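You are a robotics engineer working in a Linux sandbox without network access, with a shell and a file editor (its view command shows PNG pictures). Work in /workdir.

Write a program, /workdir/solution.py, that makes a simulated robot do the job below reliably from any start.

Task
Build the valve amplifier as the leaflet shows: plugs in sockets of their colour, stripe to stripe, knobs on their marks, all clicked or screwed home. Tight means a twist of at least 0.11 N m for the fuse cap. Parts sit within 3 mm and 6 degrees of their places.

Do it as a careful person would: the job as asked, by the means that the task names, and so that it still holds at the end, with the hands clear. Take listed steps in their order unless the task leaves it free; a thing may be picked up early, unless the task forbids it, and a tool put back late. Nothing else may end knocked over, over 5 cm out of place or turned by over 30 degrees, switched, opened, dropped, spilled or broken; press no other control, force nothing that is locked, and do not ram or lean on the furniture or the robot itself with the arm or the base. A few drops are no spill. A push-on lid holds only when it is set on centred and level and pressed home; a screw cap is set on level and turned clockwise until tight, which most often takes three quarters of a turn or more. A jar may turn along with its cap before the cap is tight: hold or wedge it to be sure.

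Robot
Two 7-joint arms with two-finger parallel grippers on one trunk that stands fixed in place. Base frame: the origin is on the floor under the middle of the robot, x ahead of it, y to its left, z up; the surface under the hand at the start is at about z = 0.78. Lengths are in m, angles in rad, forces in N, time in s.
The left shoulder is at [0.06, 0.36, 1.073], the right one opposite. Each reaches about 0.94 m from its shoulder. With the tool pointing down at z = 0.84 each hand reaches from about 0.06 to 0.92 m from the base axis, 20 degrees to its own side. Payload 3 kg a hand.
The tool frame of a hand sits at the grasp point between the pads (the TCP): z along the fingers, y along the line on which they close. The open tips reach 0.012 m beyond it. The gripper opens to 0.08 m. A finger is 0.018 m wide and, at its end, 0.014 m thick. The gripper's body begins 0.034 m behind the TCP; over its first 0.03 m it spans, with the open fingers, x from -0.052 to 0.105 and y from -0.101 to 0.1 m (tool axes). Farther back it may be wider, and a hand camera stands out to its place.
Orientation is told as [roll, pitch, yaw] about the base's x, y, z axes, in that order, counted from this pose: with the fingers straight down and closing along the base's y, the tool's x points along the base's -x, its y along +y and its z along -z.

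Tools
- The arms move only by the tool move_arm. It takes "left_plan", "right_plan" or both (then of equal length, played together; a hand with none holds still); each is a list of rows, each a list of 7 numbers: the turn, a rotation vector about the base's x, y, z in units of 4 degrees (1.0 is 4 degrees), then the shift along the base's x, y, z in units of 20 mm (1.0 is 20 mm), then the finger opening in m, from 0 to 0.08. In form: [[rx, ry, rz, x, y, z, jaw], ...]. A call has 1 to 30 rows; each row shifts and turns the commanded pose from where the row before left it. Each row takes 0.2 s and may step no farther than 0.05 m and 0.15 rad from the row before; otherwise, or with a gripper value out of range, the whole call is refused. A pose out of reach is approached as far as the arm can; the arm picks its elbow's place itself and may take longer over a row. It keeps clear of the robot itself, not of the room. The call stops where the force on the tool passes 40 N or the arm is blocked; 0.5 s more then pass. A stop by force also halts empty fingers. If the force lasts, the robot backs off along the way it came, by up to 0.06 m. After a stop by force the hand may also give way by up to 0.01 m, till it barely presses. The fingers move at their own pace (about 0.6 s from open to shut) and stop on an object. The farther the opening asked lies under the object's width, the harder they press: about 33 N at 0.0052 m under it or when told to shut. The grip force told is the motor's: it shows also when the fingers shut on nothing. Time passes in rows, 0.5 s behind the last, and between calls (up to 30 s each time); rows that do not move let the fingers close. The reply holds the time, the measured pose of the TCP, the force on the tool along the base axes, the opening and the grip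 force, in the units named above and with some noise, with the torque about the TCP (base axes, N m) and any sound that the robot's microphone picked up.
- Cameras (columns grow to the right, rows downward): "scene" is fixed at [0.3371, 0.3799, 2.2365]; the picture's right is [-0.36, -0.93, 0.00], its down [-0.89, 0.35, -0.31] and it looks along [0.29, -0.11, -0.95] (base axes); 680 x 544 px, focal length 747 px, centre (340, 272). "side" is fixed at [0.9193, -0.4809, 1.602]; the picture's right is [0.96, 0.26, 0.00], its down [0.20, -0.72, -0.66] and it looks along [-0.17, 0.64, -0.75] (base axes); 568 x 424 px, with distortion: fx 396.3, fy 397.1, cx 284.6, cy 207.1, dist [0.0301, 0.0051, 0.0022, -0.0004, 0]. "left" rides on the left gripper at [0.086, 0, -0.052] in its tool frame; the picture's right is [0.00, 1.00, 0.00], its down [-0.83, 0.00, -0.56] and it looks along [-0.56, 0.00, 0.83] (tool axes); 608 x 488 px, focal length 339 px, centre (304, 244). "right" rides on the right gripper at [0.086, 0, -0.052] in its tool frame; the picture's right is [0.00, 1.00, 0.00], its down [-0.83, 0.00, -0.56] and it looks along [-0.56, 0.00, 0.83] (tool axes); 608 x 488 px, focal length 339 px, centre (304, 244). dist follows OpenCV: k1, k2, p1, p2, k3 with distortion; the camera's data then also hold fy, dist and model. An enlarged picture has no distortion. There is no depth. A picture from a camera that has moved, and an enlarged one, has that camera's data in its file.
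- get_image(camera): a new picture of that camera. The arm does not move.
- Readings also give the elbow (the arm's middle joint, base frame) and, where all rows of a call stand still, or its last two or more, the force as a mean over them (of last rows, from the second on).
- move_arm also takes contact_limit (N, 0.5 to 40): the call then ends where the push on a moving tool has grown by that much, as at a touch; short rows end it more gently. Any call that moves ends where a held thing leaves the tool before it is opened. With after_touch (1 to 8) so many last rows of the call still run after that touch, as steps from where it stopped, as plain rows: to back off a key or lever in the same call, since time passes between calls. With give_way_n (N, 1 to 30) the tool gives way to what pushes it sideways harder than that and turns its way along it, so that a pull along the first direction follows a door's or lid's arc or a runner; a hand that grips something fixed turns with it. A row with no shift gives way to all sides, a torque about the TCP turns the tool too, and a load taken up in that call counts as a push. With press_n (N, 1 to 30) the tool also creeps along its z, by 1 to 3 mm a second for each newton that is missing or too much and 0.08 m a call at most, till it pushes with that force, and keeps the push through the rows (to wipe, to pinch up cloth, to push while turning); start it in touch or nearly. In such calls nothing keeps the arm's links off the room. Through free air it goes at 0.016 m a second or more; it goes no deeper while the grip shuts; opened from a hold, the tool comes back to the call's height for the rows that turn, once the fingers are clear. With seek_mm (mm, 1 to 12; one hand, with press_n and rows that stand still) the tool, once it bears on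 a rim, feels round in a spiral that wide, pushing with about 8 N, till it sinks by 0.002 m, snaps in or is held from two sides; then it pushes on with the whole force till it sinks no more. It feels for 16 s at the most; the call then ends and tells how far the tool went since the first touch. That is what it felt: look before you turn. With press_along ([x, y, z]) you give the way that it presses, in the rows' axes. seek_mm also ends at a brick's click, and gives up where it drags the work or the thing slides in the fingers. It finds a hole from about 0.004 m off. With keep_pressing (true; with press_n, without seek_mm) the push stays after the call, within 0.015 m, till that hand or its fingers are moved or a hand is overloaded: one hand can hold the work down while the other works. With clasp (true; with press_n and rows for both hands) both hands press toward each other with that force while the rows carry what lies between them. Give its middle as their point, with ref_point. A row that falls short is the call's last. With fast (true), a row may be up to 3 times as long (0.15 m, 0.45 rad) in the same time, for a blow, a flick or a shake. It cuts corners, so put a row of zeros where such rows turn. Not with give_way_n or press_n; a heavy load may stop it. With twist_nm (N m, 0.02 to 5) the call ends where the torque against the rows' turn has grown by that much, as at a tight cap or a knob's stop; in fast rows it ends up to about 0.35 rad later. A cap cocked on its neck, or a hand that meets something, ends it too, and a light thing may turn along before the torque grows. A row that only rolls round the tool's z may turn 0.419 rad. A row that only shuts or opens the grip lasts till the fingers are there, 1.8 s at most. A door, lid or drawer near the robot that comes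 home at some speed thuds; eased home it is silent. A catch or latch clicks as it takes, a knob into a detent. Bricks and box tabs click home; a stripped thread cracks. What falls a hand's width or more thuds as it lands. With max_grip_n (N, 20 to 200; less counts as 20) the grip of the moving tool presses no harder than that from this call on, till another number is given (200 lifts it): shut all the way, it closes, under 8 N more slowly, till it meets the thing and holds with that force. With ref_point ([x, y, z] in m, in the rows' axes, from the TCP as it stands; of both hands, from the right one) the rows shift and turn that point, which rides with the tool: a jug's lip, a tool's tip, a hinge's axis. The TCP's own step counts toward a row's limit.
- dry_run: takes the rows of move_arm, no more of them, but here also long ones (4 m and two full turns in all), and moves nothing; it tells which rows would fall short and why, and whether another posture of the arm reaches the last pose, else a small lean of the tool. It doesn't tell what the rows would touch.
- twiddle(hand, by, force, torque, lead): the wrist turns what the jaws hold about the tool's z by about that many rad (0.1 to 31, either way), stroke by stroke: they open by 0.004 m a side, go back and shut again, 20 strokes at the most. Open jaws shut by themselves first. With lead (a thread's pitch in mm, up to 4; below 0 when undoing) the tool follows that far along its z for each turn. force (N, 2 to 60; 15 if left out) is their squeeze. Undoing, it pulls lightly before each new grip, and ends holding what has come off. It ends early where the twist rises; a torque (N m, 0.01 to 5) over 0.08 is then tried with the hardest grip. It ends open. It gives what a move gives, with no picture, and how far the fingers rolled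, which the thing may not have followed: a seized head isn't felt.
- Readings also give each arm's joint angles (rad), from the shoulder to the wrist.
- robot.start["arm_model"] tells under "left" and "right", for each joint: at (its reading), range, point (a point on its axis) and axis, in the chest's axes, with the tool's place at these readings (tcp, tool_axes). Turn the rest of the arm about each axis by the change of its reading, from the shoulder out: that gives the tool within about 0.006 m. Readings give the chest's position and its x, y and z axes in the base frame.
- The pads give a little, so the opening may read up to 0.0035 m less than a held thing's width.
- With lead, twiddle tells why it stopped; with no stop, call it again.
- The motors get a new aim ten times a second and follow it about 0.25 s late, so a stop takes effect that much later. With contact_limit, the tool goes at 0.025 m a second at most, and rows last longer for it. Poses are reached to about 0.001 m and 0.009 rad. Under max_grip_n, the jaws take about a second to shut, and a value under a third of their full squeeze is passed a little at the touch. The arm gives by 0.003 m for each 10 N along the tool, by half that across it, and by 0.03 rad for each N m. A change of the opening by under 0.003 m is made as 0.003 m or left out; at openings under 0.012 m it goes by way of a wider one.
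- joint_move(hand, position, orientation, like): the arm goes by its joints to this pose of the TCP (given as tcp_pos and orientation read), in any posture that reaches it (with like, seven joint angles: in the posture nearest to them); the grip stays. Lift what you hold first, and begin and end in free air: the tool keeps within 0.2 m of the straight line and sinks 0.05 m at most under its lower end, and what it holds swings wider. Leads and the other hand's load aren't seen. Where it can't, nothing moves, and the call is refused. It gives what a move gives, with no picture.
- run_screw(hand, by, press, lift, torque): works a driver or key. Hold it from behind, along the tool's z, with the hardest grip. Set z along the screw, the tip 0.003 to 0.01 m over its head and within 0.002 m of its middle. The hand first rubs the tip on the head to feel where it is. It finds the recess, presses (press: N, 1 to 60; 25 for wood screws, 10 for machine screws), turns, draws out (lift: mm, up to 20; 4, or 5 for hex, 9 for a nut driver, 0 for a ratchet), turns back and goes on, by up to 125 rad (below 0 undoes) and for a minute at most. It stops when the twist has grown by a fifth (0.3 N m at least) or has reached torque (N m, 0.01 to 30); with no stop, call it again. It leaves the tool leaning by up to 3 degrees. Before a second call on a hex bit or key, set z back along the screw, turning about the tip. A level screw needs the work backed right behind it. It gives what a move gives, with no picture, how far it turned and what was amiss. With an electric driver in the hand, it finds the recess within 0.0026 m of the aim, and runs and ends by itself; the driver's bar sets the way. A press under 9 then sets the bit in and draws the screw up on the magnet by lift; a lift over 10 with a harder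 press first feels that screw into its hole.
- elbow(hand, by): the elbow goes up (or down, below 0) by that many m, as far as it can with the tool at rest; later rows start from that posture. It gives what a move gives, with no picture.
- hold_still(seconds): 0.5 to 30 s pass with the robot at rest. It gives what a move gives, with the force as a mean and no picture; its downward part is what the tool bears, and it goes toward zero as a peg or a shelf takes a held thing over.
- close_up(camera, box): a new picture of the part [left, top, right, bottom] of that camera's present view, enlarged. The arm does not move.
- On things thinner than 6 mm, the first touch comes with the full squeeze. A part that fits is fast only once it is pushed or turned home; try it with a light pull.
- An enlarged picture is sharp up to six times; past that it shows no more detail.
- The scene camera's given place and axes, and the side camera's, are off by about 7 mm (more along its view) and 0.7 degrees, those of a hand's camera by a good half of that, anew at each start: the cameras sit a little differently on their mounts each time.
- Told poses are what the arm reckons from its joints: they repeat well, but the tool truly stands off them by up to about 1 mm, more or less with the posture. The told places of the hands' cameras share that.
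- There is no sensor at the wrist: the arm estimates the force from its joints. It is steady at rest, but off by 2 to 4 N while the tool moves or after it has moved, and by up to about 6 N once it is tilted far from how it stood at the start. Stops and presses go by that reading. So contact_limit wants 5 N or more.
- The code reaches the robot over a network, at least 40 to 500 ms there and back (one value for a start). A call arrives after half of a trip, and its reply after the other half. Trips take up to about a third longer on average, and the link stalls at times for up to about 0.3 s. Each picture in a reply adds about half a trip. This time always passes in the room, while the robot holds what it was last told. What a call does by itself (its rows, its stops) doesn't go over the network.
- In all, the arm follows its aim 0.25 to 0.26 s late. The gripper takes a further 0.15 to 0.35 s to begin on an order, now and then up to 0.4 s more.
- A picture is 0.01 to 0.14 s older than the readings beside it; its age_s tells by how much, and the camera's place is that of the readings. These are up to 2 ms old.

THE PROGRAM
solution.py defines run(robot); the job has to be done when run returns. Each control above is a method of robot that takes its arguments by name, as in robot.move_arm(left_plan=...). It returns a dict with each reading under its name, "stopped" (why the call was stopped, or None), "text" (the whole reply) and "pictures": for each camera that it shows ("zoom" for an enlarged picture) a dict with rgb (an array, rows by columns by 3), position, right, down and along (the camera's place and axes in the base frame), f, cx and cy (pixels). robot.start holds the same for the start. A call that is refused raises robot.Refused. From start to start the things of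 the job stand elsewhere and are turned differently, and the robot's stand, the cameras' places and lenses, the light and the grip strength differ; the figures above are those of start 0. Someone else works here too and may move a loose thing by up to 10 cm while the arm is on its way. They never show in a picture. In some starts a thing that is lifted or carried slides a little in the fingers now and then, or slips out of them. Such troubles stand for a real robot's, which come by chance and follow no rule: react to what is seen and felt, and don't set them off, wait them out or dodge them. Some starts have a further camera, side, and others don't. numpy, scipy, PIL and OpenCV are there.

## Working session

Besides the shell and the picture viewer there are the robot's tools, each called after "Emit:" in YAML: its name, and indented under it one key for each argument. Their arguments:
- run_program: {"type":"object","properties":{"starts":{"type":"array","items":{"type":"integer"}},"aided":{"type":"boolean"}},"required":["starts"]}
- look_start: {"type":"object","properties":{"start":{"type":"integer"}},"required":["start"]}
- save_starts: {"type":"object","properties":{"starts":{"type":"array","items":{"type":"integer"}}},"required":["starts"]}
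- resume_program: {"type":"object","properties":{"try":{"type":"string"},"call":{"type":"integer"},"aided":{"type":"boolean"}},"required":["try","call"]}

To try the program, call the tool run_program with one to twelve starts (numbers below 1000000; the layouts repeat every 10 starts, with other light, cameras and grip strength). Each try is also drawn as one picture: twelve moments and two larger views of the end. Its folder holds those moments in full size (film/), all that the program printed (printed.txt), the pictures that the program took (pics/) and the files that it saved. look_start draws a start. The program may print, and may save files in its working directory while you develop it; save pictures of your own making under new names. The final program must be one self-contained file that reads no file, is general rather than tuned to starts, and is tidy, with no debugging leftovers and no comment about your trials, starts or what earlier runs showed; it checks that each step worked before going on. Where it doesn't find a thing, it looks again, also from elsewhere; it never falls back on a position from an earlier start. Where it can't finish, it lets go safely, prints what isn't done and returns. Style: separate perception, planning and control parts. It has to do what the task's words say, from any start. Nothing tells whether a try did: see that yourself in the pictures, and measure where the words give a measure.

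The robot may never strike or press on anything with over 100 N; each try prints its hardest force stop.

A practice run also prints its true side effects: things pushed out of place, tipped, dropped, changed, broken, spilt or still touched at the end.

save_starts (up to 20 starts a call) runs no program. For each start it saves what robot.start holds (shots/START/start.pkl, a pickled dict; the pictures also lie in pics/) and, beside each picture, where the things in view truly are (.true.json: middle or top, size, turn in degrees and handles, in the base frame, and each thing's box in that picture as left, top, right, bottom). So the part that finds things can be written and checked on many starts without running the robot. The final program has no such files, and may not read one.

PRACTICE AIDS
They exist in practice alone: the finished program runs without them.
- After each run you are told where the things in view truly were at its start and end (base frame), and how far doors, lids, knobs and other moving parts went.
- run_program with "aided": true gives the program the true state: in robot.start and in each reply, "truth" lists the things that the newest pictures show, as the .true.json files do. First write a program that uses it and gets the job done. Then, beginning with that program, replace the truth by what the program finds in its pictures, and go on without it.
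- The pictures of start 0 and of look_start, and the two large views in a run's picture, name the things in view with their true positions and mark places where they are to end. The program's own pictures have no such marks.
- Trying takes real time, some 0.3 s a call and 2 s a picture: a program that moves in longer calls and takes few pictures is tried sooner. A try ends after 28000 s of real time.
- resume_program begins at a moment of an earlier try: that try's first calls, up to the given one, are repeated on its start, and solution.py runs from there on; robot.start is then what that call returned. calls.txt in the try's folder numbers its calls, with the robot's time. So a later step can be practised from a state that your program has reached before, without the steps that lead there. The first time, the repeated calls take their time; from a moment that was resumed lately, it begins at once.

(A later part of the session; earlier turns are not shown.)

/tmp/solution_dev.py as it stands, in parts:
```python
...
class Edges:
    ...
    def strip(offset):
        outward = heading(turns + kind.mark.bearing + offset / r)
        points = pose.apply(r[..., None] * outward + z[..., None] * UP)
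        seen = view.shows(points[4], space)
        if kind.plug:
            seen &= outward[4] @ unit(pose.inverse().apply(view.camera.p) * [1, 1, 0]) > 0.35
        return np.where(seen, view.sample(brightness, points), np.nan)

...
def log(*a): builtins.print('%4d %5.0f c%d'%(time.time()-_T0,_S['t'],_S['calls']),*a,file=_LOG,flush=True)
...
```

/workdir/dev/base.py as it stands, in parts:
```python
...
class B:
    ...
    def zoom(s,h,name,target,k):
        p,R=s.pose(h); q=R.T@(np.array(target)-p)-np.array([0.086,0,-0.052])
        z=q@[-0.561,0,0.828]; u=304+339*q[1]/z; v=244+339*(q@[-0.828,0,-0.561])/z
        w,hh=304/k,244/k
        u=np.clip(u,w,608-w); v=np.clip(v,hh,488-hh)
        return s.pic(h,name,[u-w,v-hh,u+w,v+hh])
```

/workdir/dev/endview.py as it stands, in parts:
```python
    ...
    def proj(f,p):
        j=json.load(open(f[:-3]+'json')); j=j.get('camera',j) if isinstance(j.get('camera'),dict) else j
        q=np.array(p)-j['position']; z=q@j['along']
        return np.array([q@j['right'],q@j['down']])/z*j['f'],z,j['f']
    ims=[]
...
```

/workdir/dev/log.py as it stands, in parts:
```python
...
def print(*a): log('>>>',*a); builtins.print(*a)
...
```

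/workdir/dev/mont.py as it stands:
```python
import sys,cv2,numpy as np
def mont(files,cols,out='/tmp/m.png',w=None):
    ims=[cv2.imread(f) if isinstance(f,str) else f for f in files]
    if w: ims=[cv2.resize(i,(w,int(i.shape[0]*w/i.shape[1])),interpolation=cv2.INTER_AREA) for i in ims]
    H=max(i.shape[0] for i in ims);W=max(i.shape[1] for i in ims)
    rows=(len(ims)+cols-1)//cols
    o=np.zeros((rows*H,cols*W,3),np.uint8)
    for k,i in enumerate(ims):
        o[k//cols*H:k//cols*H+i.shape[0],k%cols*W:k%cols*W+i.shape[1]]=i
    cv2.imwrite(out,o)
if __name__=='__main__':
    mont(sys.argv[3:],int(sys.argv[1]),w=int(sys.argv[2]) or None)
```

View /tmp/m.png

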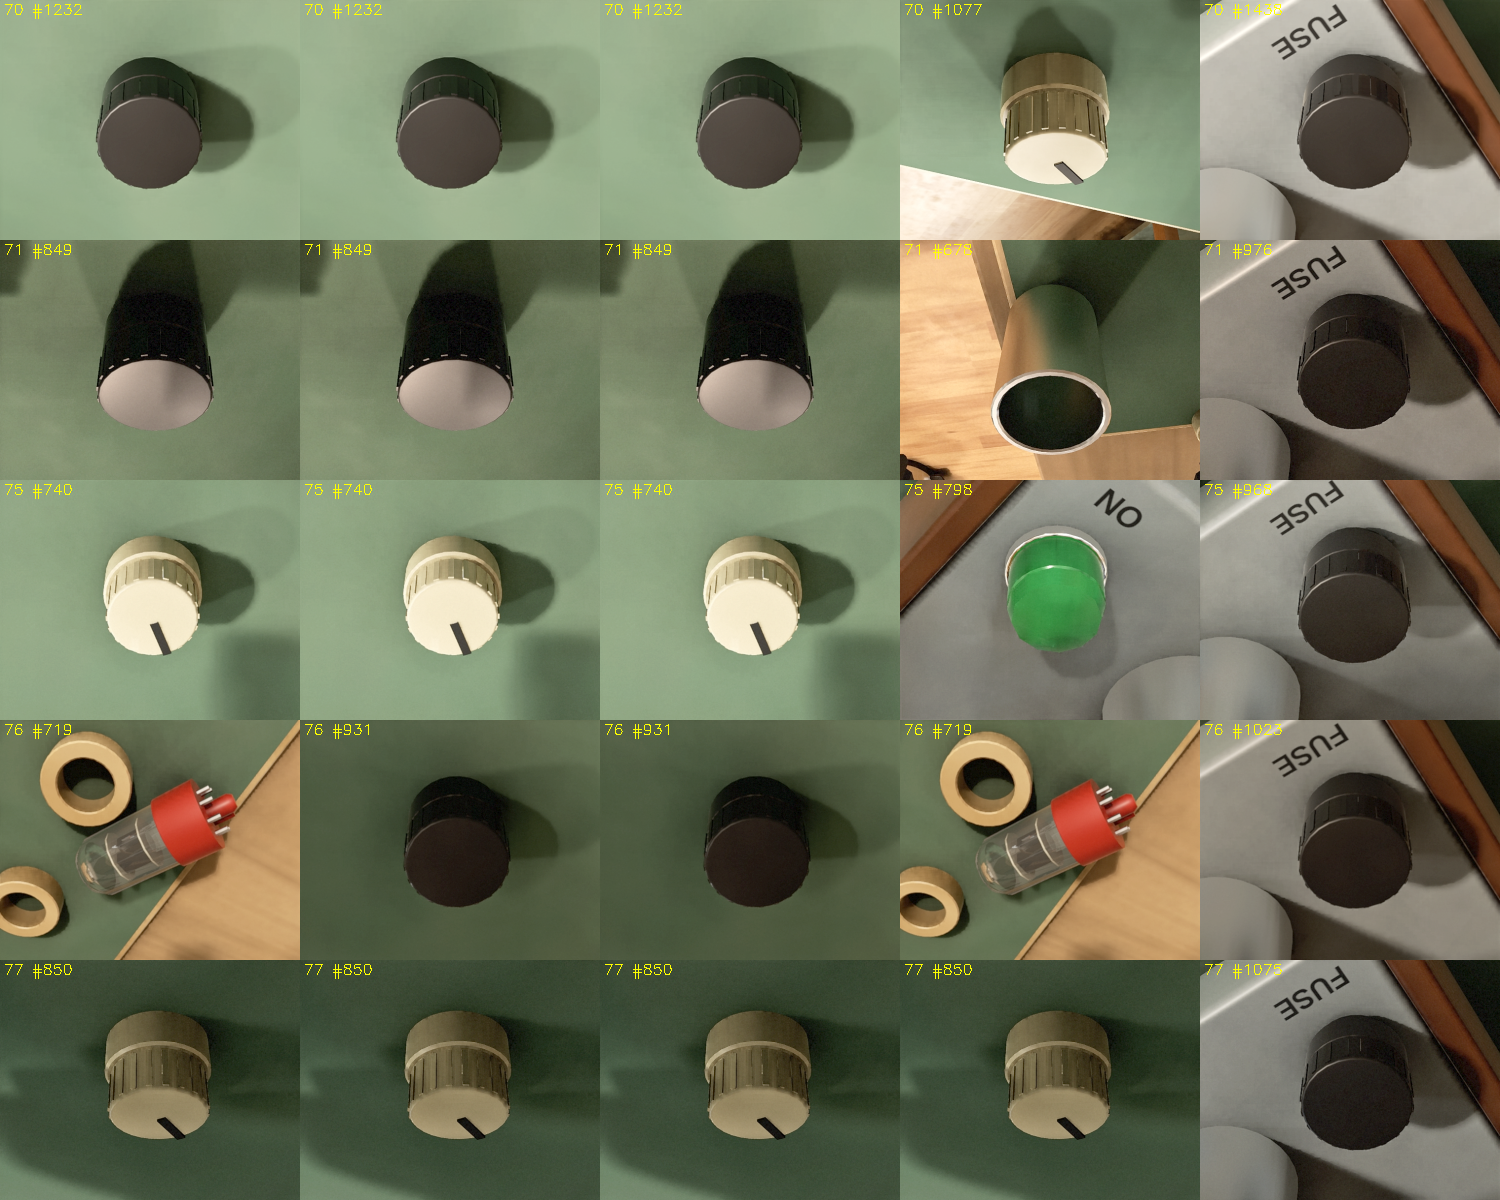

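```bash
cd /workdir/dev && python - <<'EOF'
s=open('endview.py').read()
s=s.replace("/z*j['f'],z,j['f']","/z*j['f']+[j['cx'],j['cy']]-np.array(SZ(f))/2,z if z>.05 else 99,j['f']").replace("rows=[]","rows=[]\nfrom PIL import Image\nSZ=lambda f:Image.open(f).size")
open('endview.py','w').write(s)
EOF
python endview.py 034
```

```text
70 91 [ 5.6  5.7 13.  12.7]
71 55 [ 5.9  5.6 12.5 12.5]
75 61 [ 5.9  6.2 13.7 13. ]
76 35 [ 6.1  6.1 12.5 12.1]
77 55 [ 5.7  6.  12.7 12.9]
```

View /tmp/m.png

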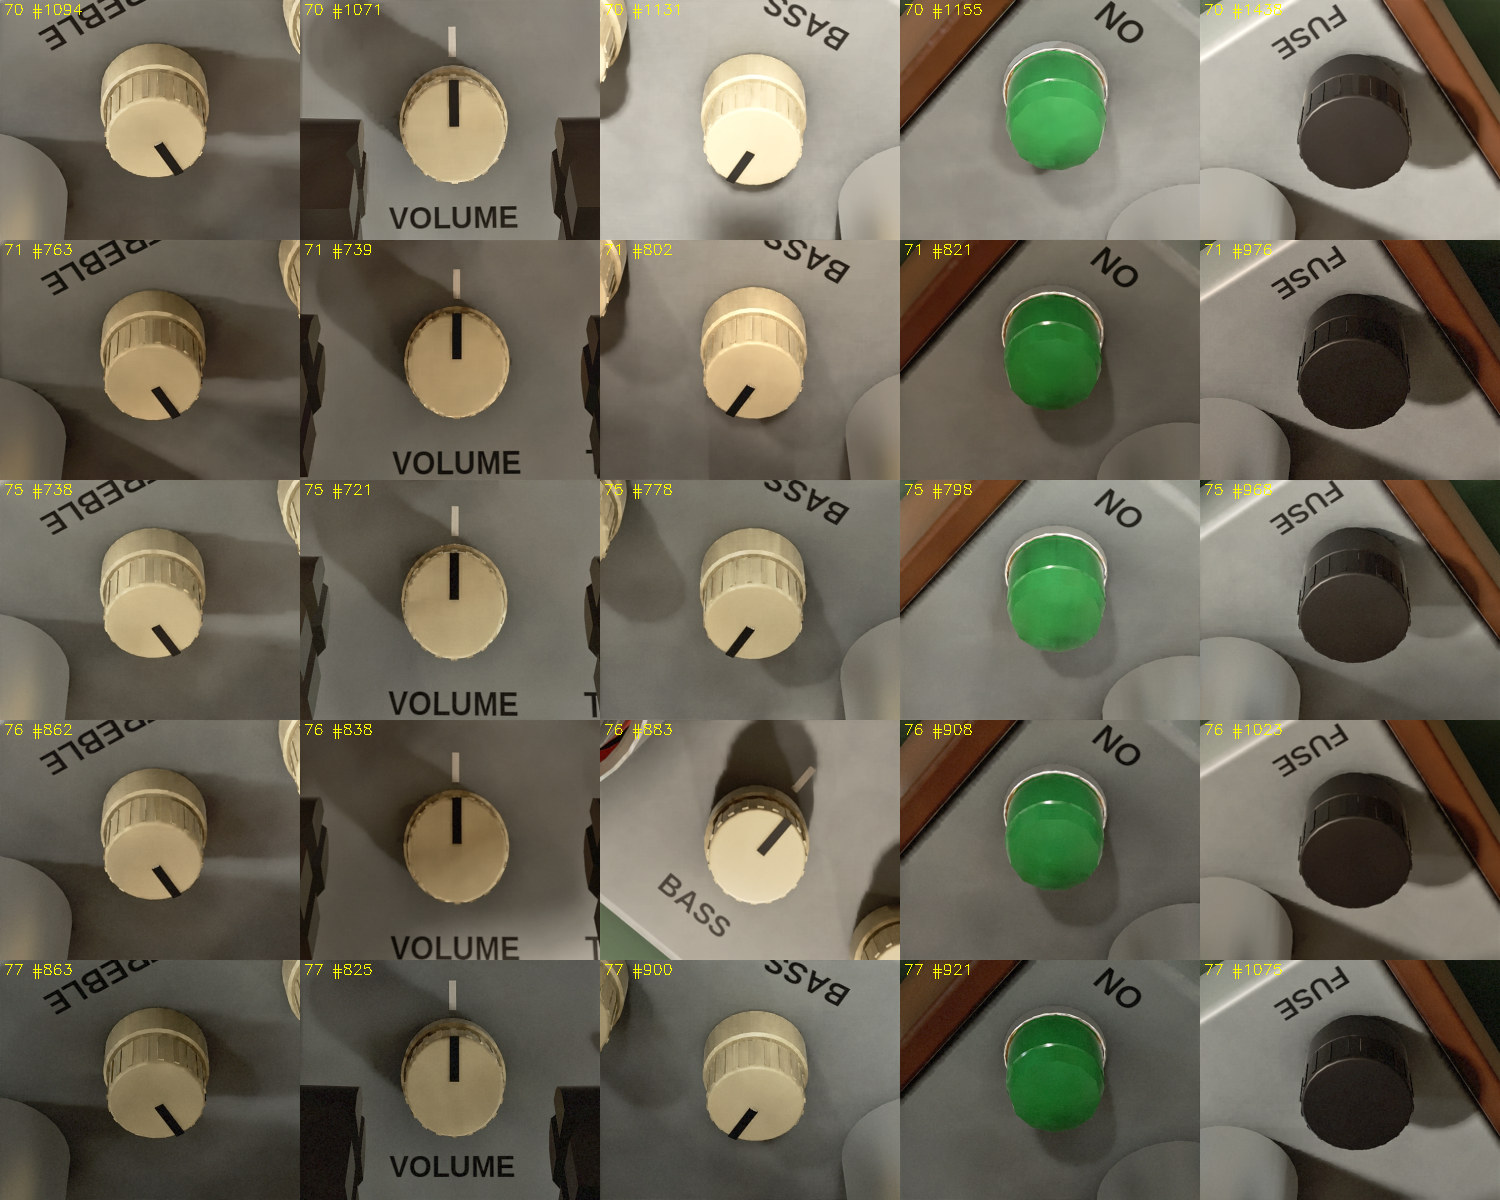

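```bash
cd /workdir/dev && cat > /tmp/tw.py <<'EOF'
import glob,pickle,re,numpy as np
for d in sorted(glob.glob('/workdir/runs/02[5-9]_*')+glob.glob('/workdir/runs/03[0-3]_*')):
    try: h=open(d+'/trace.pkl','rb')
    except: continue
    T=[]
    while True:
        try: T.append(pickle.load(h))
        except: break
    W=[(k,o) for n,k,o in T if n=='twiddle']
    if not W: continue
    hand=W[0][0]['hand']; r=[float(re.search(r'rolled: (\S+)',o['text'])[1]) for k,o in W]
    S=[l for l in open(d+'/log.txt') if 'SEATED' in l and 'fuse' in l]
    print(d[-11:],hand,len(W),'by %.0f'%np.degrees(W[0][0]['by']),'total %.1f'%sum(r),[i for i,(k,o) in enumerate(W) if o['stopped']],S[-1][18:60].strip())
EOF
python /tmp/tw.py
cat > /tmp/fc.py <<'EOF'
from lib import *
import json,re
for d in sorted(glob.glob('/workdir/runs/03[34]_start*')):
    num=lambda f:int(re.findall(r'(\d+)_\w+\.png',f)[0])
    f=sorted(glob.glob(d+'/pics/*zoom.png'),key=num)[-1]; j=json.load(open(f[:-3]+'json'))
    T=[l.split() for l in open(d+'/calls.txt')]
    tw=[(float(T[i][1])-float(T[i-1][1])) for i in range(1,len(T)) if T[i][-1]=='twiddle']
    print(d[-7:],len(tw),np.median(tw).round(2),[i for i,t in enumerate(tw) if t>9],j['position'],j['along'])
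EOF
PYTHONPATH=. python /tmp/fc.py
```

```text
025_start42 left 40 by 28 total 18.7 [38, 39] SEATED #149 True d0.3/0.0 s0.55 M fuse ca
025_start43 left 55 by 20 total 18.5 [53, 54] SEATED #172 True d0.3/-0.0 s0.53 M fuse c
025_start45 right 55 by 20 total 18.6 [53, 54] SEATED #187 True d0.4/0.0 s0.56 M fuse ca
025_start48 left 40 by 28 total 18.7 [38, 39] SEATED #215 True d0.4/0.0 s0.51 M fuse ca
027_start40 left 55 by 20 total 18.7 [53, 54] SEATED #141 True d0.5/0.0 s0.56 M fuse ca
027_start44 right 40 by 28 total 18.7 [38, 39] SEATED #123 True d0.3/-0.0 s0.54 M fuse ca
027_start46 left 55 by 20 total 18.6 [53, 54] SEATED #148 True d0.5/-0.0 s0.61 M fuse c
027_start49 left 55 by 20 total 18.6 [53, 54] SEATED #133 True d0.4/-0.0 s0.55 M fuse ca
028_start50 left 55 by 20 total 18.6 [53, 54] SEATED #138 True d0.4/0.0 s0.56 M fuse ca
028_start51 left 55 by 20 total 18.6 [53, 54] SEATED #145 True d0.3/-0.0 s0.49 M fuse c
028_start55 right 55 by 20 total 18.6 [53, 54] SEATED #155 True d0.3/-0.0 s0.54 M fuse c
028_start56 left 61 by 18 total 18.6 [59, 60] SEATED #153 True d0.2/0.0 s0.53 M fuse ca
028_start57 left 35 by 32 total 18.6 [33, 34] SEATED #159 True d0.2/0.0 s0.51 M fuse ca
029_start52 left 35 by 32 total 18.6 [33, 34] SEATED #126 True d0.2/0.0 s0.52 M fuse cap
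029_start53 left 91 by 12 total 18.6 [89, 90] SEATED #148 True d0.5/-0.0 s0.56 M fuse c
029_start54 right 55 by 20 total 18.6 [53, 54] SEATED #133 True d0.2/0.0 s0.51 M fuse ca
029_start58 left 55 by 20 total 18.6 [53, 54] SEATED #157 True d0.3/0.0 s0.59 M fuse ca
029_start59 left 40 by 28 total 18.6 [38, 39] SEATED #151 True d0.9/0.0 s0.57 M fuse ca
032_start60 left 61 by 18 total 18.6 [59, 60] SEATED #136 True d0.3/0.0 s0.55 M fuse ca
032_start61 left 40 by 28 total 18.7 [38, 39] SEATED #124 True d0.6/-0.0 s0.54 M fuse ca
032_start65 right 61 by 18 total 18.6 [59, 60] SEATED #126 True d0.2/-0.0 s0.56 M fuse ca
032_start66 left 55 by 20 total 18.5 [53, 54] SEATED #148 True d0.3/0.0 s0.52 M fuse ca
033_start62 left 61 by 18 total 18.6 [59, 60] SEATED #107 True d0.3/-0.0 s0.52 M fuse ca
033_start63 left 55 by 20 total 18.6 [53, 54] SEATED #132 True d0.7/0.0 s0.59 M fuse ca
033_start64 right 55 by 20 total 18.6 [53, 54] SEATED #127 True d0.2/0.0 s0.54 M fuse cap
033_start68 left 61 by 18 total 18.6 [59, 60] SEATED #127 True d0.3/0.0 s0.48 M fuse cap
033_start69 left 55 by 20 total 18.6 [53, 54] SEATED #129 True d0.5/0.0 s0.59 M fuse capTraceback (most recent call last):
  File "/tmp/fc.py", line 1, in <module>
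    from lib import *
  File "/tmp/lib.py", line 9, in <module>
    import cv2
ModuleNotFoundError: No module named 'cv2'
```

Emit:
run_program:
  starts: [72,73,74,78,79]

```text
start 72: the program ran to its end; ended at 1992 s after 813 calls; force stops 0; side effects: none; picture: runs/035_start72/film.png
truly, at the start (base frame, m): transformer cover middle [0.922, -0.154, 0.814], turned -40.0 degrees; transformer cover middle [0.567, -0.119, 0.814], turned 152.0 degrees; transformer cover middle [0.895, 0.245, 0.814], turned -62.0 degrees; valve shield middle [0.735, -0.085, 0.816], turned 92.0 degrees; valve shield middle [0.618, -0.3, 0.816], turned -47.0 degrees; power valve middle [0.794, 0.573, 0.803], turned -97.0 degrees; power valve middle [0.588, 0.422, 0.803], turned -110.0 degrees; power valve middle [0.72, 0.452, 0.803], turned -161.0 degrees; power valve middle [0.549, 0.583, 0.803], turned -162.0 degrees; rectifier valve middle [0.752, 0.385, 0.842], turned -72.0 degrees; driver valve middle [0.561, 0.233, 0.803], turned 158.0 degrees; driver valve middle [0.646, 0.623, 0.797], turned 43.0 degrees; capacitor can middle [0.677, 0.385, 0.831], turned -66.0 degrees; capacitor can middle [0.571, 0.32, 0.804], turned -72.0 degrees; control knob middle [0.675, -0.117, 0.797], turned -4.0 degrees; control knob middle [0.657, -0.162, 0.797], turned -130.0 degrees
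truly, at the end (base frame, m): transformer cover middle [0.807, 0.009, 0.86], turned -90.0 degrees; transformer cover middle [0.806, 0.272, 0.86], turned -90.0 degrees; transformer cover middle [0.807, 0.14, 0.86], turned -90.0 degrees; valve shield middle [0.666, 0.041, 0.862], turned 12.0 degrees; valve shield middle [0.666, 0.237, 0.862], turned 164.0 degrees; power valve middle [0.735, 0.068, 0.887], turned -89.0 degrees; power valve middle [0.735, 0.005, 0.887], turned -90.0 degrees; power valve middle [0.735, 0.212, 0.887], turned -91.0 degrees; power valve middle [0.735, 0.275, 0.887], turned -90.0 degrees; rectifier valve middle [0.735, 0.14, 0.888], turned -91.0 degrees; driver valve middle [0.667, 0.042, 0.871], turned -90.0 degrees; driver valve middle [0.667, 0.238, 0.872], turned -91.0 degrees; capacitor can middle [0.806, 0.204, 0.876], turned -90.0 degrees; capacitor can middle [0.806, 0.076, 0.876], turned -89.0 degrees; control knob middle [0.66, 0.14, 0.844], turned -90.0 degrees; control knob middle [0.66, 0.095, 0.844], turned -91.0 degrees
Setback: the left arm was stopped on its way.
The amplifier is built.

start 73: the program ran to its end; ended at 1917 s after 916 calls; force stops 3, the hardest at 40 N; side effects: none; picture: runs/035_start73/film.png
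truly, at the start (base frame, m): transformer cover middle [0.868, -0.193, 0.814], turned 154.0 degrees; transformer cover middle [0.887, -0.358, 0.814], turned 69.0 degrees; transformer cover middle [0.847, 0.32, 0.814], turned -85.0 degrees; valve shield middle [0.732, -0.21, 0.816], turned -90.0 degrees; valve shield middle [0.897, -0.286, 0.816], turned -88.0 degrees; power valve middle [0.548, 0.211, 0.803], turned -77.0 degrees; power valve middle [0.803, 0.579, 0.795], turned -119.0 degrees; power valve middle [0.699, 0.518, 0.8], turned 155.0 degrees; power valve middle [0.54, 0.446, 0.802], turned 111.0 degrees; rectifier valve middle [0.752, 0.285, 0.842], turned -72.0 degrees; driver valve middle [0.566, 0.336, 0.803], turned -180.0 degrees; driver valve middle [0.642, 0.454, 0.803], turned -12.0 degrees; capacitor can middle [0.677, 0.285, 0.831], turned -66.0 degrees; capacitor can middle [0.82, 0.391, 0.804], turned 43.0 degrees; control knob middle [0.645, -0.169, 0.797], turned 57.0 degrees; control knob middle [0.657, -0.262, 0.797], turned -130.0 degrees
truly, at the end (base frame, m): transformer cover middle [0.807, -0.091, 0.86], turned -90.0 degrees; transformer cover middle [0.807, 0.041, 0.86], turned 90.0 degrees; transformer cover middle [0.807, 0.172, 0.86], turned -90.0 degrees; valve shield middle [0.666, -0.057, 0.862], turned -41.0 degrees; valve shield middle [0.666, 0.139, 0.862], turned -109.0 degrees; power valve middle [0.735, -0.095, 0.887], turned -90.0 degrees; power valve middle [0.735, -0.032, 0.887], turned -88.0 degrees; power valve middle [0.735, 0.112, 0.887], turned -90.0 degrees; power valve middle [0.735, 0.175, 0.887], turned -90.0 degrees; rectifier valve middle [0.735, 0.04, 0.887], turned -91.0 degrees; driver valve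 middle [0.667, -0.058, 0.871], turned -90.0 degrees; driver valve middle [0.667, 0.138, 0.871], turned -90.0 degrees; capacitor can middle [0.806, 0.104, 0.876], turned -90.0 degrees; capacitor can middle [0.806, -0.024, 0.876], turned -90.0 degrees; control knob middle [0.66, 0.085, 0.844], turned -92.0 degrees; control knob middle [0.66, 0.04, 0.844], turned -91.0 degrees
The amplifier is built.

start 74: the program ran to its end; ended at 2062 s after 988 calls; force stops 0; side effects: none; picture: runs/035_start74/film.png
truly, at the start (base frame, m): transformer cover middle [0.91, -0.317, 0.814], turned -16.0 degrees; transformer cover middle [0.742, -0.469, 0.813], turned -172.0 degrees; transformer cover middle [0.902, 0.161, 0.814], turned 17.0 degrees; valve shield middle [0.782, -0.292, 0.816], turned -103.0 degrees; valve shield middle [0.551, -0.416, 0.816], turned 171.0 degrees; power valve middle [0.7, 0.441, 0.803], turned 151.0 degrees; power valve middle [0.536, 0.105, 0.803], turned 174.0 degrees; power valve middle [0.569, 0.164, 0.803], turned -153.0 degrees; power valve middle [0.662, 0.341, 0.803], turned -101.0 degrees; rectifier valve middle [0.787, 0.242, 0.807], turned 14.0 degrees; driver valve middle [0.558, 0.513, 0.795], turned -87.0 degrees; driver valve middle [0.787, 0.402, 0.803], turned 8.0 degrees; capacitor can middle [0.666, 0.268, 0.803], turned 101.0 degrees; capacitor can middle [0.644, 0.458, 0.801], turned 144.0 degrees; control knob middle [0.786, -0.238, 0.797], turned 72.0 degrees; control knob middle [0.644, -0.269, 0.797], turned 136.0 degrees
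truly, at the end (base frame, m): transformer cover middle [0.806, -0.01, 0.86], turned 90.0 degrees; transformer cover middle [0.807, -0.142, 0.86], turned -90.0 degrees; transformer cover middle [0.806, 0.122, 0.86], turned -90.0 degrees; valve shield middle [0.666, 0.088, 0.862], turned 178.0 degrees; valve shield middle [0.666, -0.109, 0.862], turned -10.0 degrees; power valve middle [0.734, 0.062, 0.887], turned -90.0 degrees; power valve middle [0.734, -0.082, 0.887], turned -90.0 degrees; power valve middle [0.734, 0.125, 0.887], turned -90.0 degrees; power valve middle [0.735, -0.145, 0.887], turned -90.0 degrees; rectifier valve middle [0.734, -0.01, 0.888], turned -91.0 degrees; driver valve middle [0.666, 0.088, 0.871], turned -91.0 degrees; driver valve middle [0.666, -0.108, 0.871], turned -90.0 degrees; capacitor can middle [0.806, 0.054, 0.876], turned -90.0 degrees; capacitor can middle [0.806, -0.074, 0.876], turned -90.0 degrees; control knob middle [0.66, -0.055, 0.844], turned -89.0 degrees; control knob middle [0.66, -0.01, 0.844], turned -90.0 degrees
Setback: the right arm was stopped on its way.
The amplifier is built.

start 78: the program ran to its end; ended at 1986 s after 862 calls; force stops 0; side effects: none; picture: runs/035_start78/film.png
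truly, at the start (base frame, m): transformer cover middle [0.832, -0.11, 0.814], turned -83.0 degrees; transformer cover middle [0.895, -0.263, 0.814], turned 30.0 degrees; transformer cover middle [0.827, 0.391, 0.814], turned 12.0 degrees; valve shield middle [0.742, -0.114, 0.816], turned 95.0 degrees; valve shield middle [0.595, -0.276, 0.816], turned -36.0 degrees; power valve middle [0.705, 0.501, 0.811], turned 62.0 degrees; power valve middle [0.711, 0.622, 0.799], turned 30.0 degrees; power valve middle [0.552, 0.524, 0.803], turned 139.0 degrees; power valve middle [0.562, 0.443, 0.803], turned 178.0 degrees; rectifier valve middle [0.711, 0.377, 0.807], turned -12.0 degrees; driver valve middle [0.548, 0.186, 0.803], turned -175.0 degrees; driver valve middle [0.57, 0.667, 0.795], turned 151.0 degrees; capacitor can middle [0.637, 0.381, 0.804], turned 157.0 degrees; capacitor can middle [0.835, 0.502, 0.804], turned -132.0 degrees; control knob middle [0.657, -0.1, 0.797], turned -60.0 degrees; control knob middle [0.681, -0.165, 0.797], turned 7.0 degrees
truly, at the end (base frame, m): transformer cover middle [0.807, 0.139, 0.86], turned 90.0 degrees; transformer cover middle [0.807, 0.009, 0.86], turned 90.0 degrees; transformer cover middle [0.807, 0.272, 0.86], turned 90.0 degrees; valve shield middle [0.667, 0.043, 0.862], turned 45.0 degrees; valve shield middle [0.666, 0.238, 0.862], turned -166.0 degrees; power valve middle [0.735, 0.005, 0.887], turned -90.0 degrees; power valve middle [0.735, 0.068, 0.887], turned -89.0 degrees; power valve middle [0.735, 0.275, 0.887], turned -90.0 degrees; power valve middle [0.735, 0.212, 0.887], turned -90.0 degrees; rectifier valve middle [0.735, 0.14, 0.888], turned -91.0 degrees; driver valve middle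 [0.667, 0.042, 0.872], turned -90.0 degrees; driver valve middle [0.667, 0.238, 0.871], turned -91.0 degrees; capacitor can middle [0.806, 0.076, 0.876], turned -89.0 degrees; capacitor can middle [0.806, 0.204, 0.876], turned -91.0 degrees; control knob middle [0.66, 0.185, 0.844], turned -91.0 degrees; control knob middle [0.66, 0.14, 0.844], turned -90.0 degrees
The amplifier is built.

start 79: the program ran to its end; ended at 2197 s after 1034 calls; force stops 1, the hardest at 40 N; side effects: none; picture: runs/035_start79/film.png
truly, at the start (base frame, m): transformer cover middle [0.897, 0.094, 0.814], turned -16.0 degrees; transformer cover middle [0.85, -0.084, 0.814], turned -126.0 degrees; transformer cover middle [0.847, 0.525, 0.814], turned 39.0 degrees; valve shield middle [0.753, 0.044, 0.816], turned 94.0 degrees; valve shield middle [0.758, -0.205, 0.799], turned 6.0 degrees; power valve middle [0.556, 0.756, 0.8], turned -110.0 degrees; power valve middle [0.686, 0.771, 0.795], turned -87.0 degrees; power valve middle [0.611, 0.771, 0.799], turned 33.0 degrees; power valve middle [0.54, 0.508, 0.803], turned 29.0 degrees; rectifier valve middle [0.723, 0.57, 0.807], turned 99.0 degrees; driver valve middle [0.574, 0.342, 0.803], turned -57.0 degrees; driver valve middle [0.842, 0.689, 0.803], turned 4.0 degrees; capacitor can middle [0.675, 0.532, 0.831], turned -68.0 degrees; capacitor can middle [0.882, 0.634, 0.804], turned 19.0 degrees; control knob middle [0.702, 0.064, 0.797], turned 78.0 degrees; control knob middle [0.657, -0.012, 0.797], turned -130.0 degrees
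truly, at the end (base frame, m): transformer cover middle [0.807, 0.157, 0.86], turned -90.0 degrees; transformer cover middle [0.807, 0.421, 0.86], turned -90.0 degrees; transformer cover middle [0.807, 0.291, 0.86], turned -90.0 degrees; valve shield middle [0.667, 0.192, 0.862], turned 44.0 degrees; valve shield middle [0.667, 0.388, 0.862], turned 139.0 degrees; power valve middle [0.735, 0.218, 0.887], turned -90.0 degrees; power valve middle [0.735, 0.425, 0.887], turned -90.0 degrees; power valve middle [0.735, 0.362, 0.887], turned -90.0 degrees; power valve middle [0.735, 0.155, 0.887], turned -90.0 degrees; rectifier valve middle [0.735, 0.29, 0.887], turned -90.0 degrees; driver valve middle [0.667, 0.388, 0.871], turned -91.0 degrees; driver valve middle [0.667, 0.192, 0.871], turned -90.0 degrees; capacitor can middle [0.806, 0.226, 0.876], turned -89.0 degrees; capacitor can middle [0.806, 0.354, 0.876], turned -91.0 degrees; control knob middle [0.66, 0.335, 0.844], turned -90.0 degrees; control knob middle [0.66, 0.29, 0.844], turned -90.0 degrees
Setback: the right arm was stopped on its way.
The amplifier is built.
```

```bash
cd /workdir/dev && python endview.py 035; cd ../runs; for d in 034_start70 034_start77 035_start72 035_start74 035_start79; do echo $d $(awk '$4=="get_image"{ if($1-p>25) printf "%s(%s s) ", $1,$2; p=$1}' $d/calls.txt); done; ls 035_start72/pics | sed 's/^[0-9]*_//' | sort | uniq -c; grep -v "s [a-z_]*$" 035_start73/calls.txt | head
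```

```text
72 31 [ 6.5  6.4 13.5 12.7]
73 61 [ 5.6  5.8 13.3 12.4]
74 40 [ 5.8  5.8 13.3 12.5]
78 55 [ 6.3  5.9 13.2 12.9]
79 70 [ 5.8  6.5 13.1 12.7]
034_start70 562(1126.8 s) 722(1412.8 s) 837(1614.1 s) 1120(2257.7 s)
034_start77 395(868.4 s)
035_start72 285(636.1 s)
035_start74 676(1250.3 s)
035_start79 123(232.7 s)
     29 left.json
     29 left.png
     29 right.json
     29 right.png
      1 scene.json
      1 scene.png
      1 side.json
      1 side.png
    153 zoom.json
    153 zoom.png
```

View /tmp/m.png

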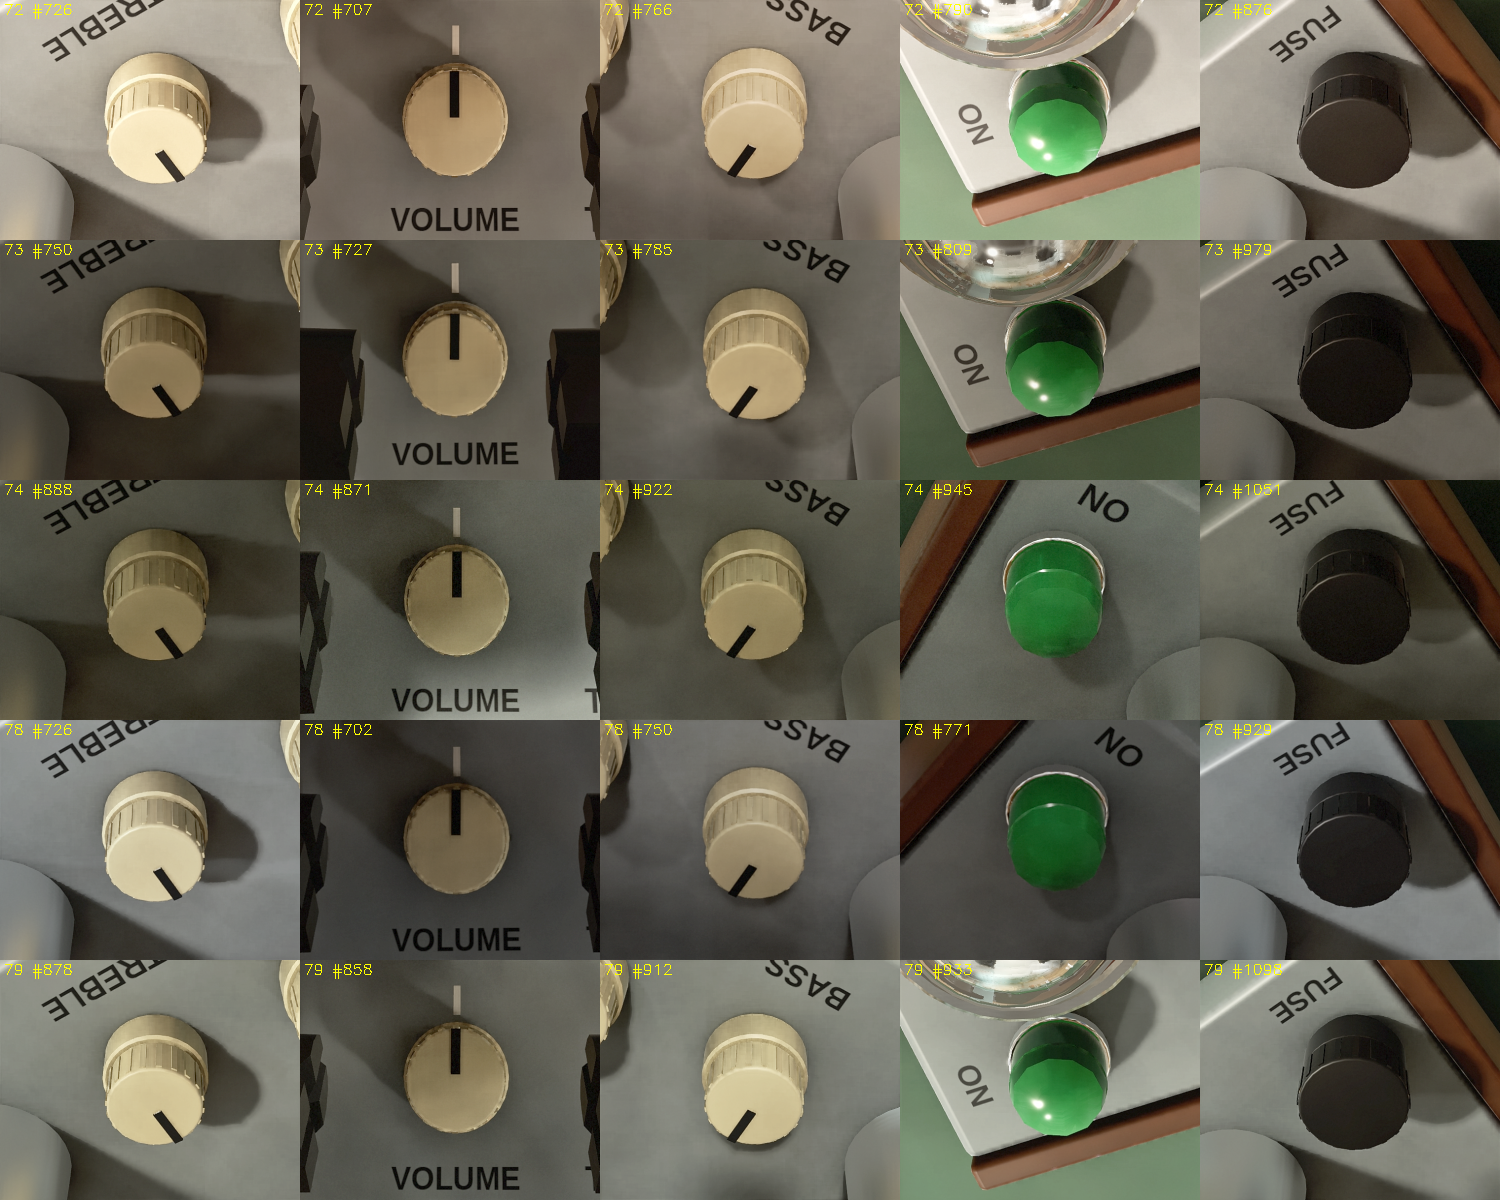

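```bash
cd /workdir/dev && cat > setb.py <<'EOF'
import glob,re,cv2,numpy as np
rows=[]
num=lambda f:int(re.findall(r'(\d+)_\w+\.png',f)[0])
for d in '034_start70 034_start77 035_start72 035_start74 035_start79'.split():
    P=sorted(glob.glob('/workdir/runs/'+d+'/pics/*.png'),key=num)
    for i in range(1,len(P)):
        if 'zoom' in P[i-1] and 'zoom' not in P[i]:
            A=[f for f in P[i:] if 'zoom' in f]
            ims=[]
            for k,f in enumerate([P[i-3],P[i-1],A[0],A[1],A[2],A[4]]):
                im=cv2.resize(cv2.imread(f),(230,184),interpolation=cv2.INTER_AREA); im=(255*(im/255.)**.65).astype(np.uint8)
                cv2.putText(im,'%s #%d %s'%(d[-2:],num(f),'before' if k<2 else 'after'),(3,14),0,.5,(0,255,255),1); ims.append(im)
            rows.append(np.hstack(ims))
cv2.imwrite('/tmp/m.png',np.vstack(rows))
EOF
python setb.py; cat ../runs/034_start70/printed.txt; md5sum ../solution.py ../runs/03[45]_*/solution.py | cut -c1-32 | uniq -c; grep -h "twiddle.*torque" ../runs/033_start62/log.txt | head -1; python - <<'EOF'
import pickle
h=open('/workdir/runs/033_start62/trace.pkl','rb')
while True:
    try: n,k,o=pickle.load(h)
    except: break
    if n=='twiddle' and o['stopped']: print(k,o['stopped'])
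EOF
```

```text
Setback: the left arm was stopped on its way.
Setback: a driver valve is not where it was.
Setback: the left arm was stopped on its way.
Setback: the fuse cap has moved.
The amplifier is built.
     11 f0c2ffe20ccaa1b77a75f37244c196e5
2085  1808 c817    ! twiddle fingers rolled: 0.035 strokes: 2 the twist at the wrist rose to the torque asked for
{'hand': 'left', 'by': 0.3141592653589793, 'force': 15, 'torque': 0.15, 'lead': 1.5} the twist at the wrist rose to the torque asked for
{'hand': 'left', 'by': 0.3141592653589793, 'force': 15, 'torque': 0.15, 'lead': 1.5} the twist at the wrist rose to the torque asked for
```

View /tmp/m.png

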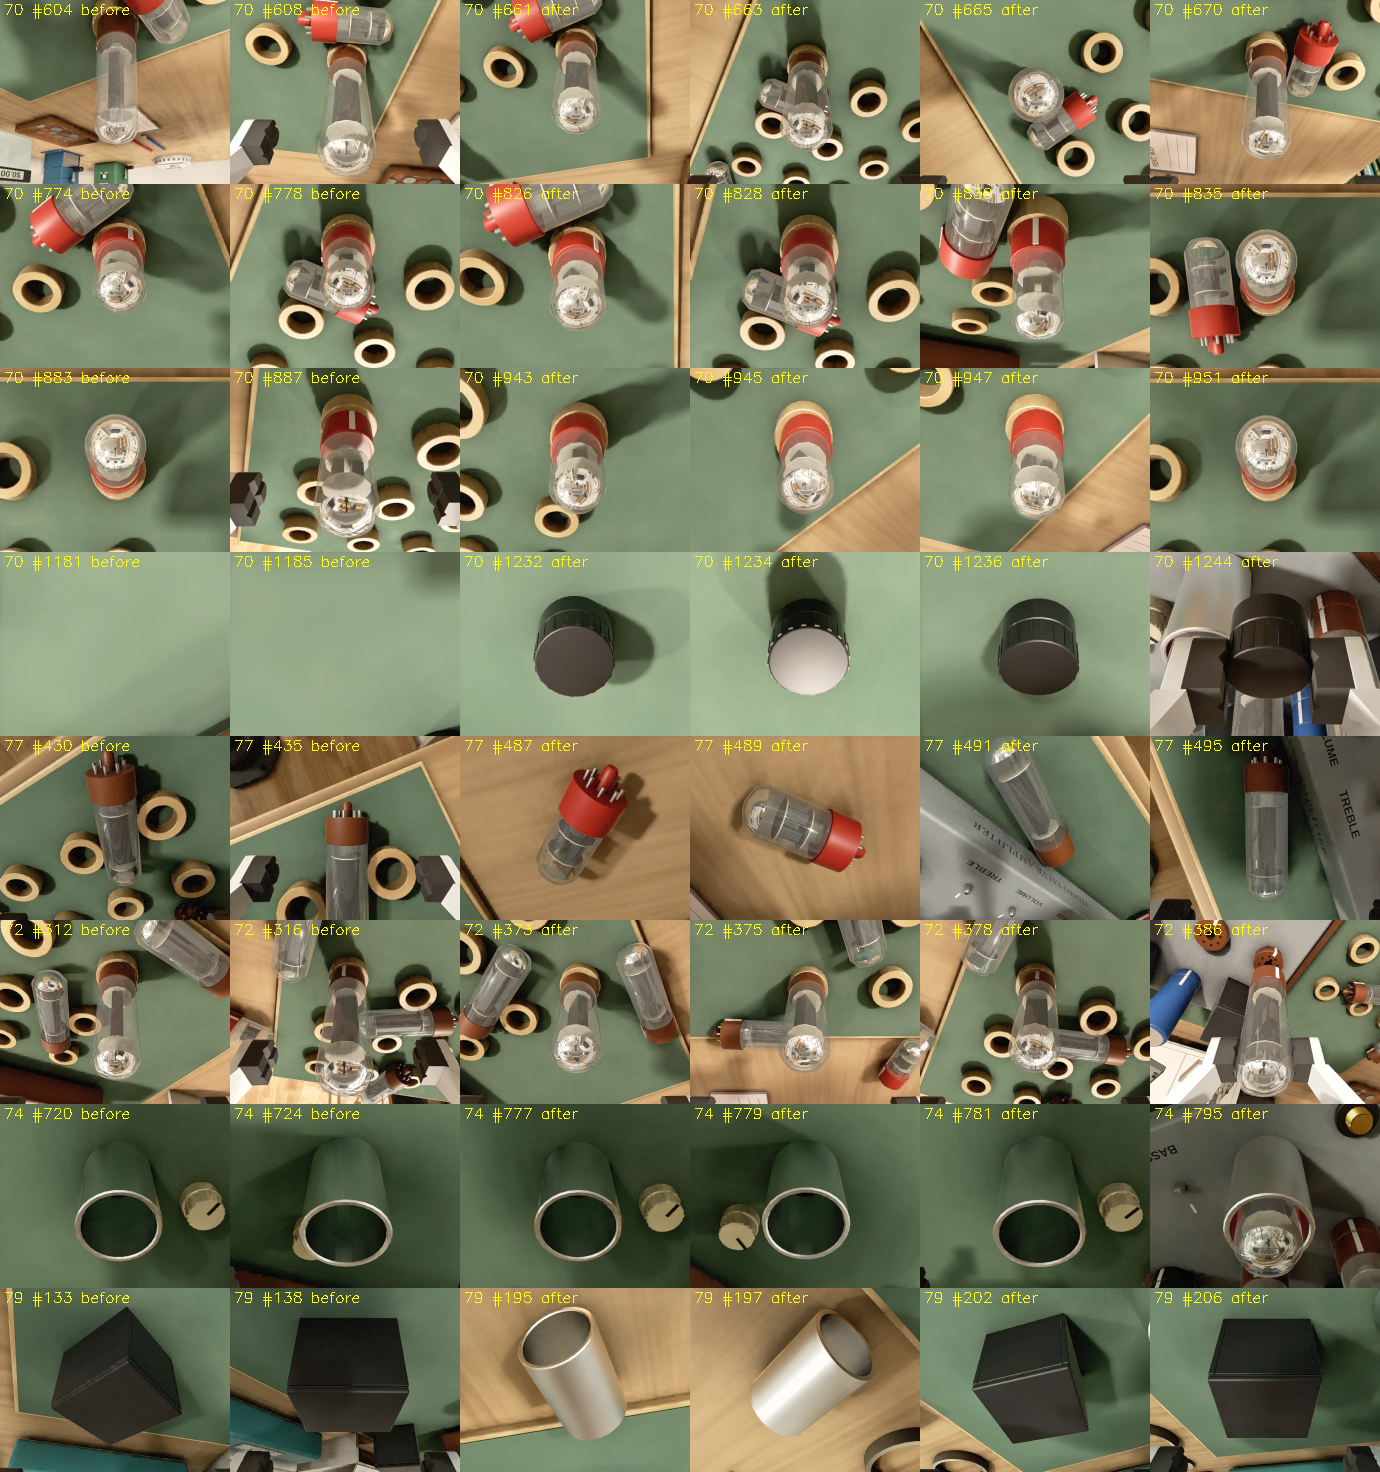

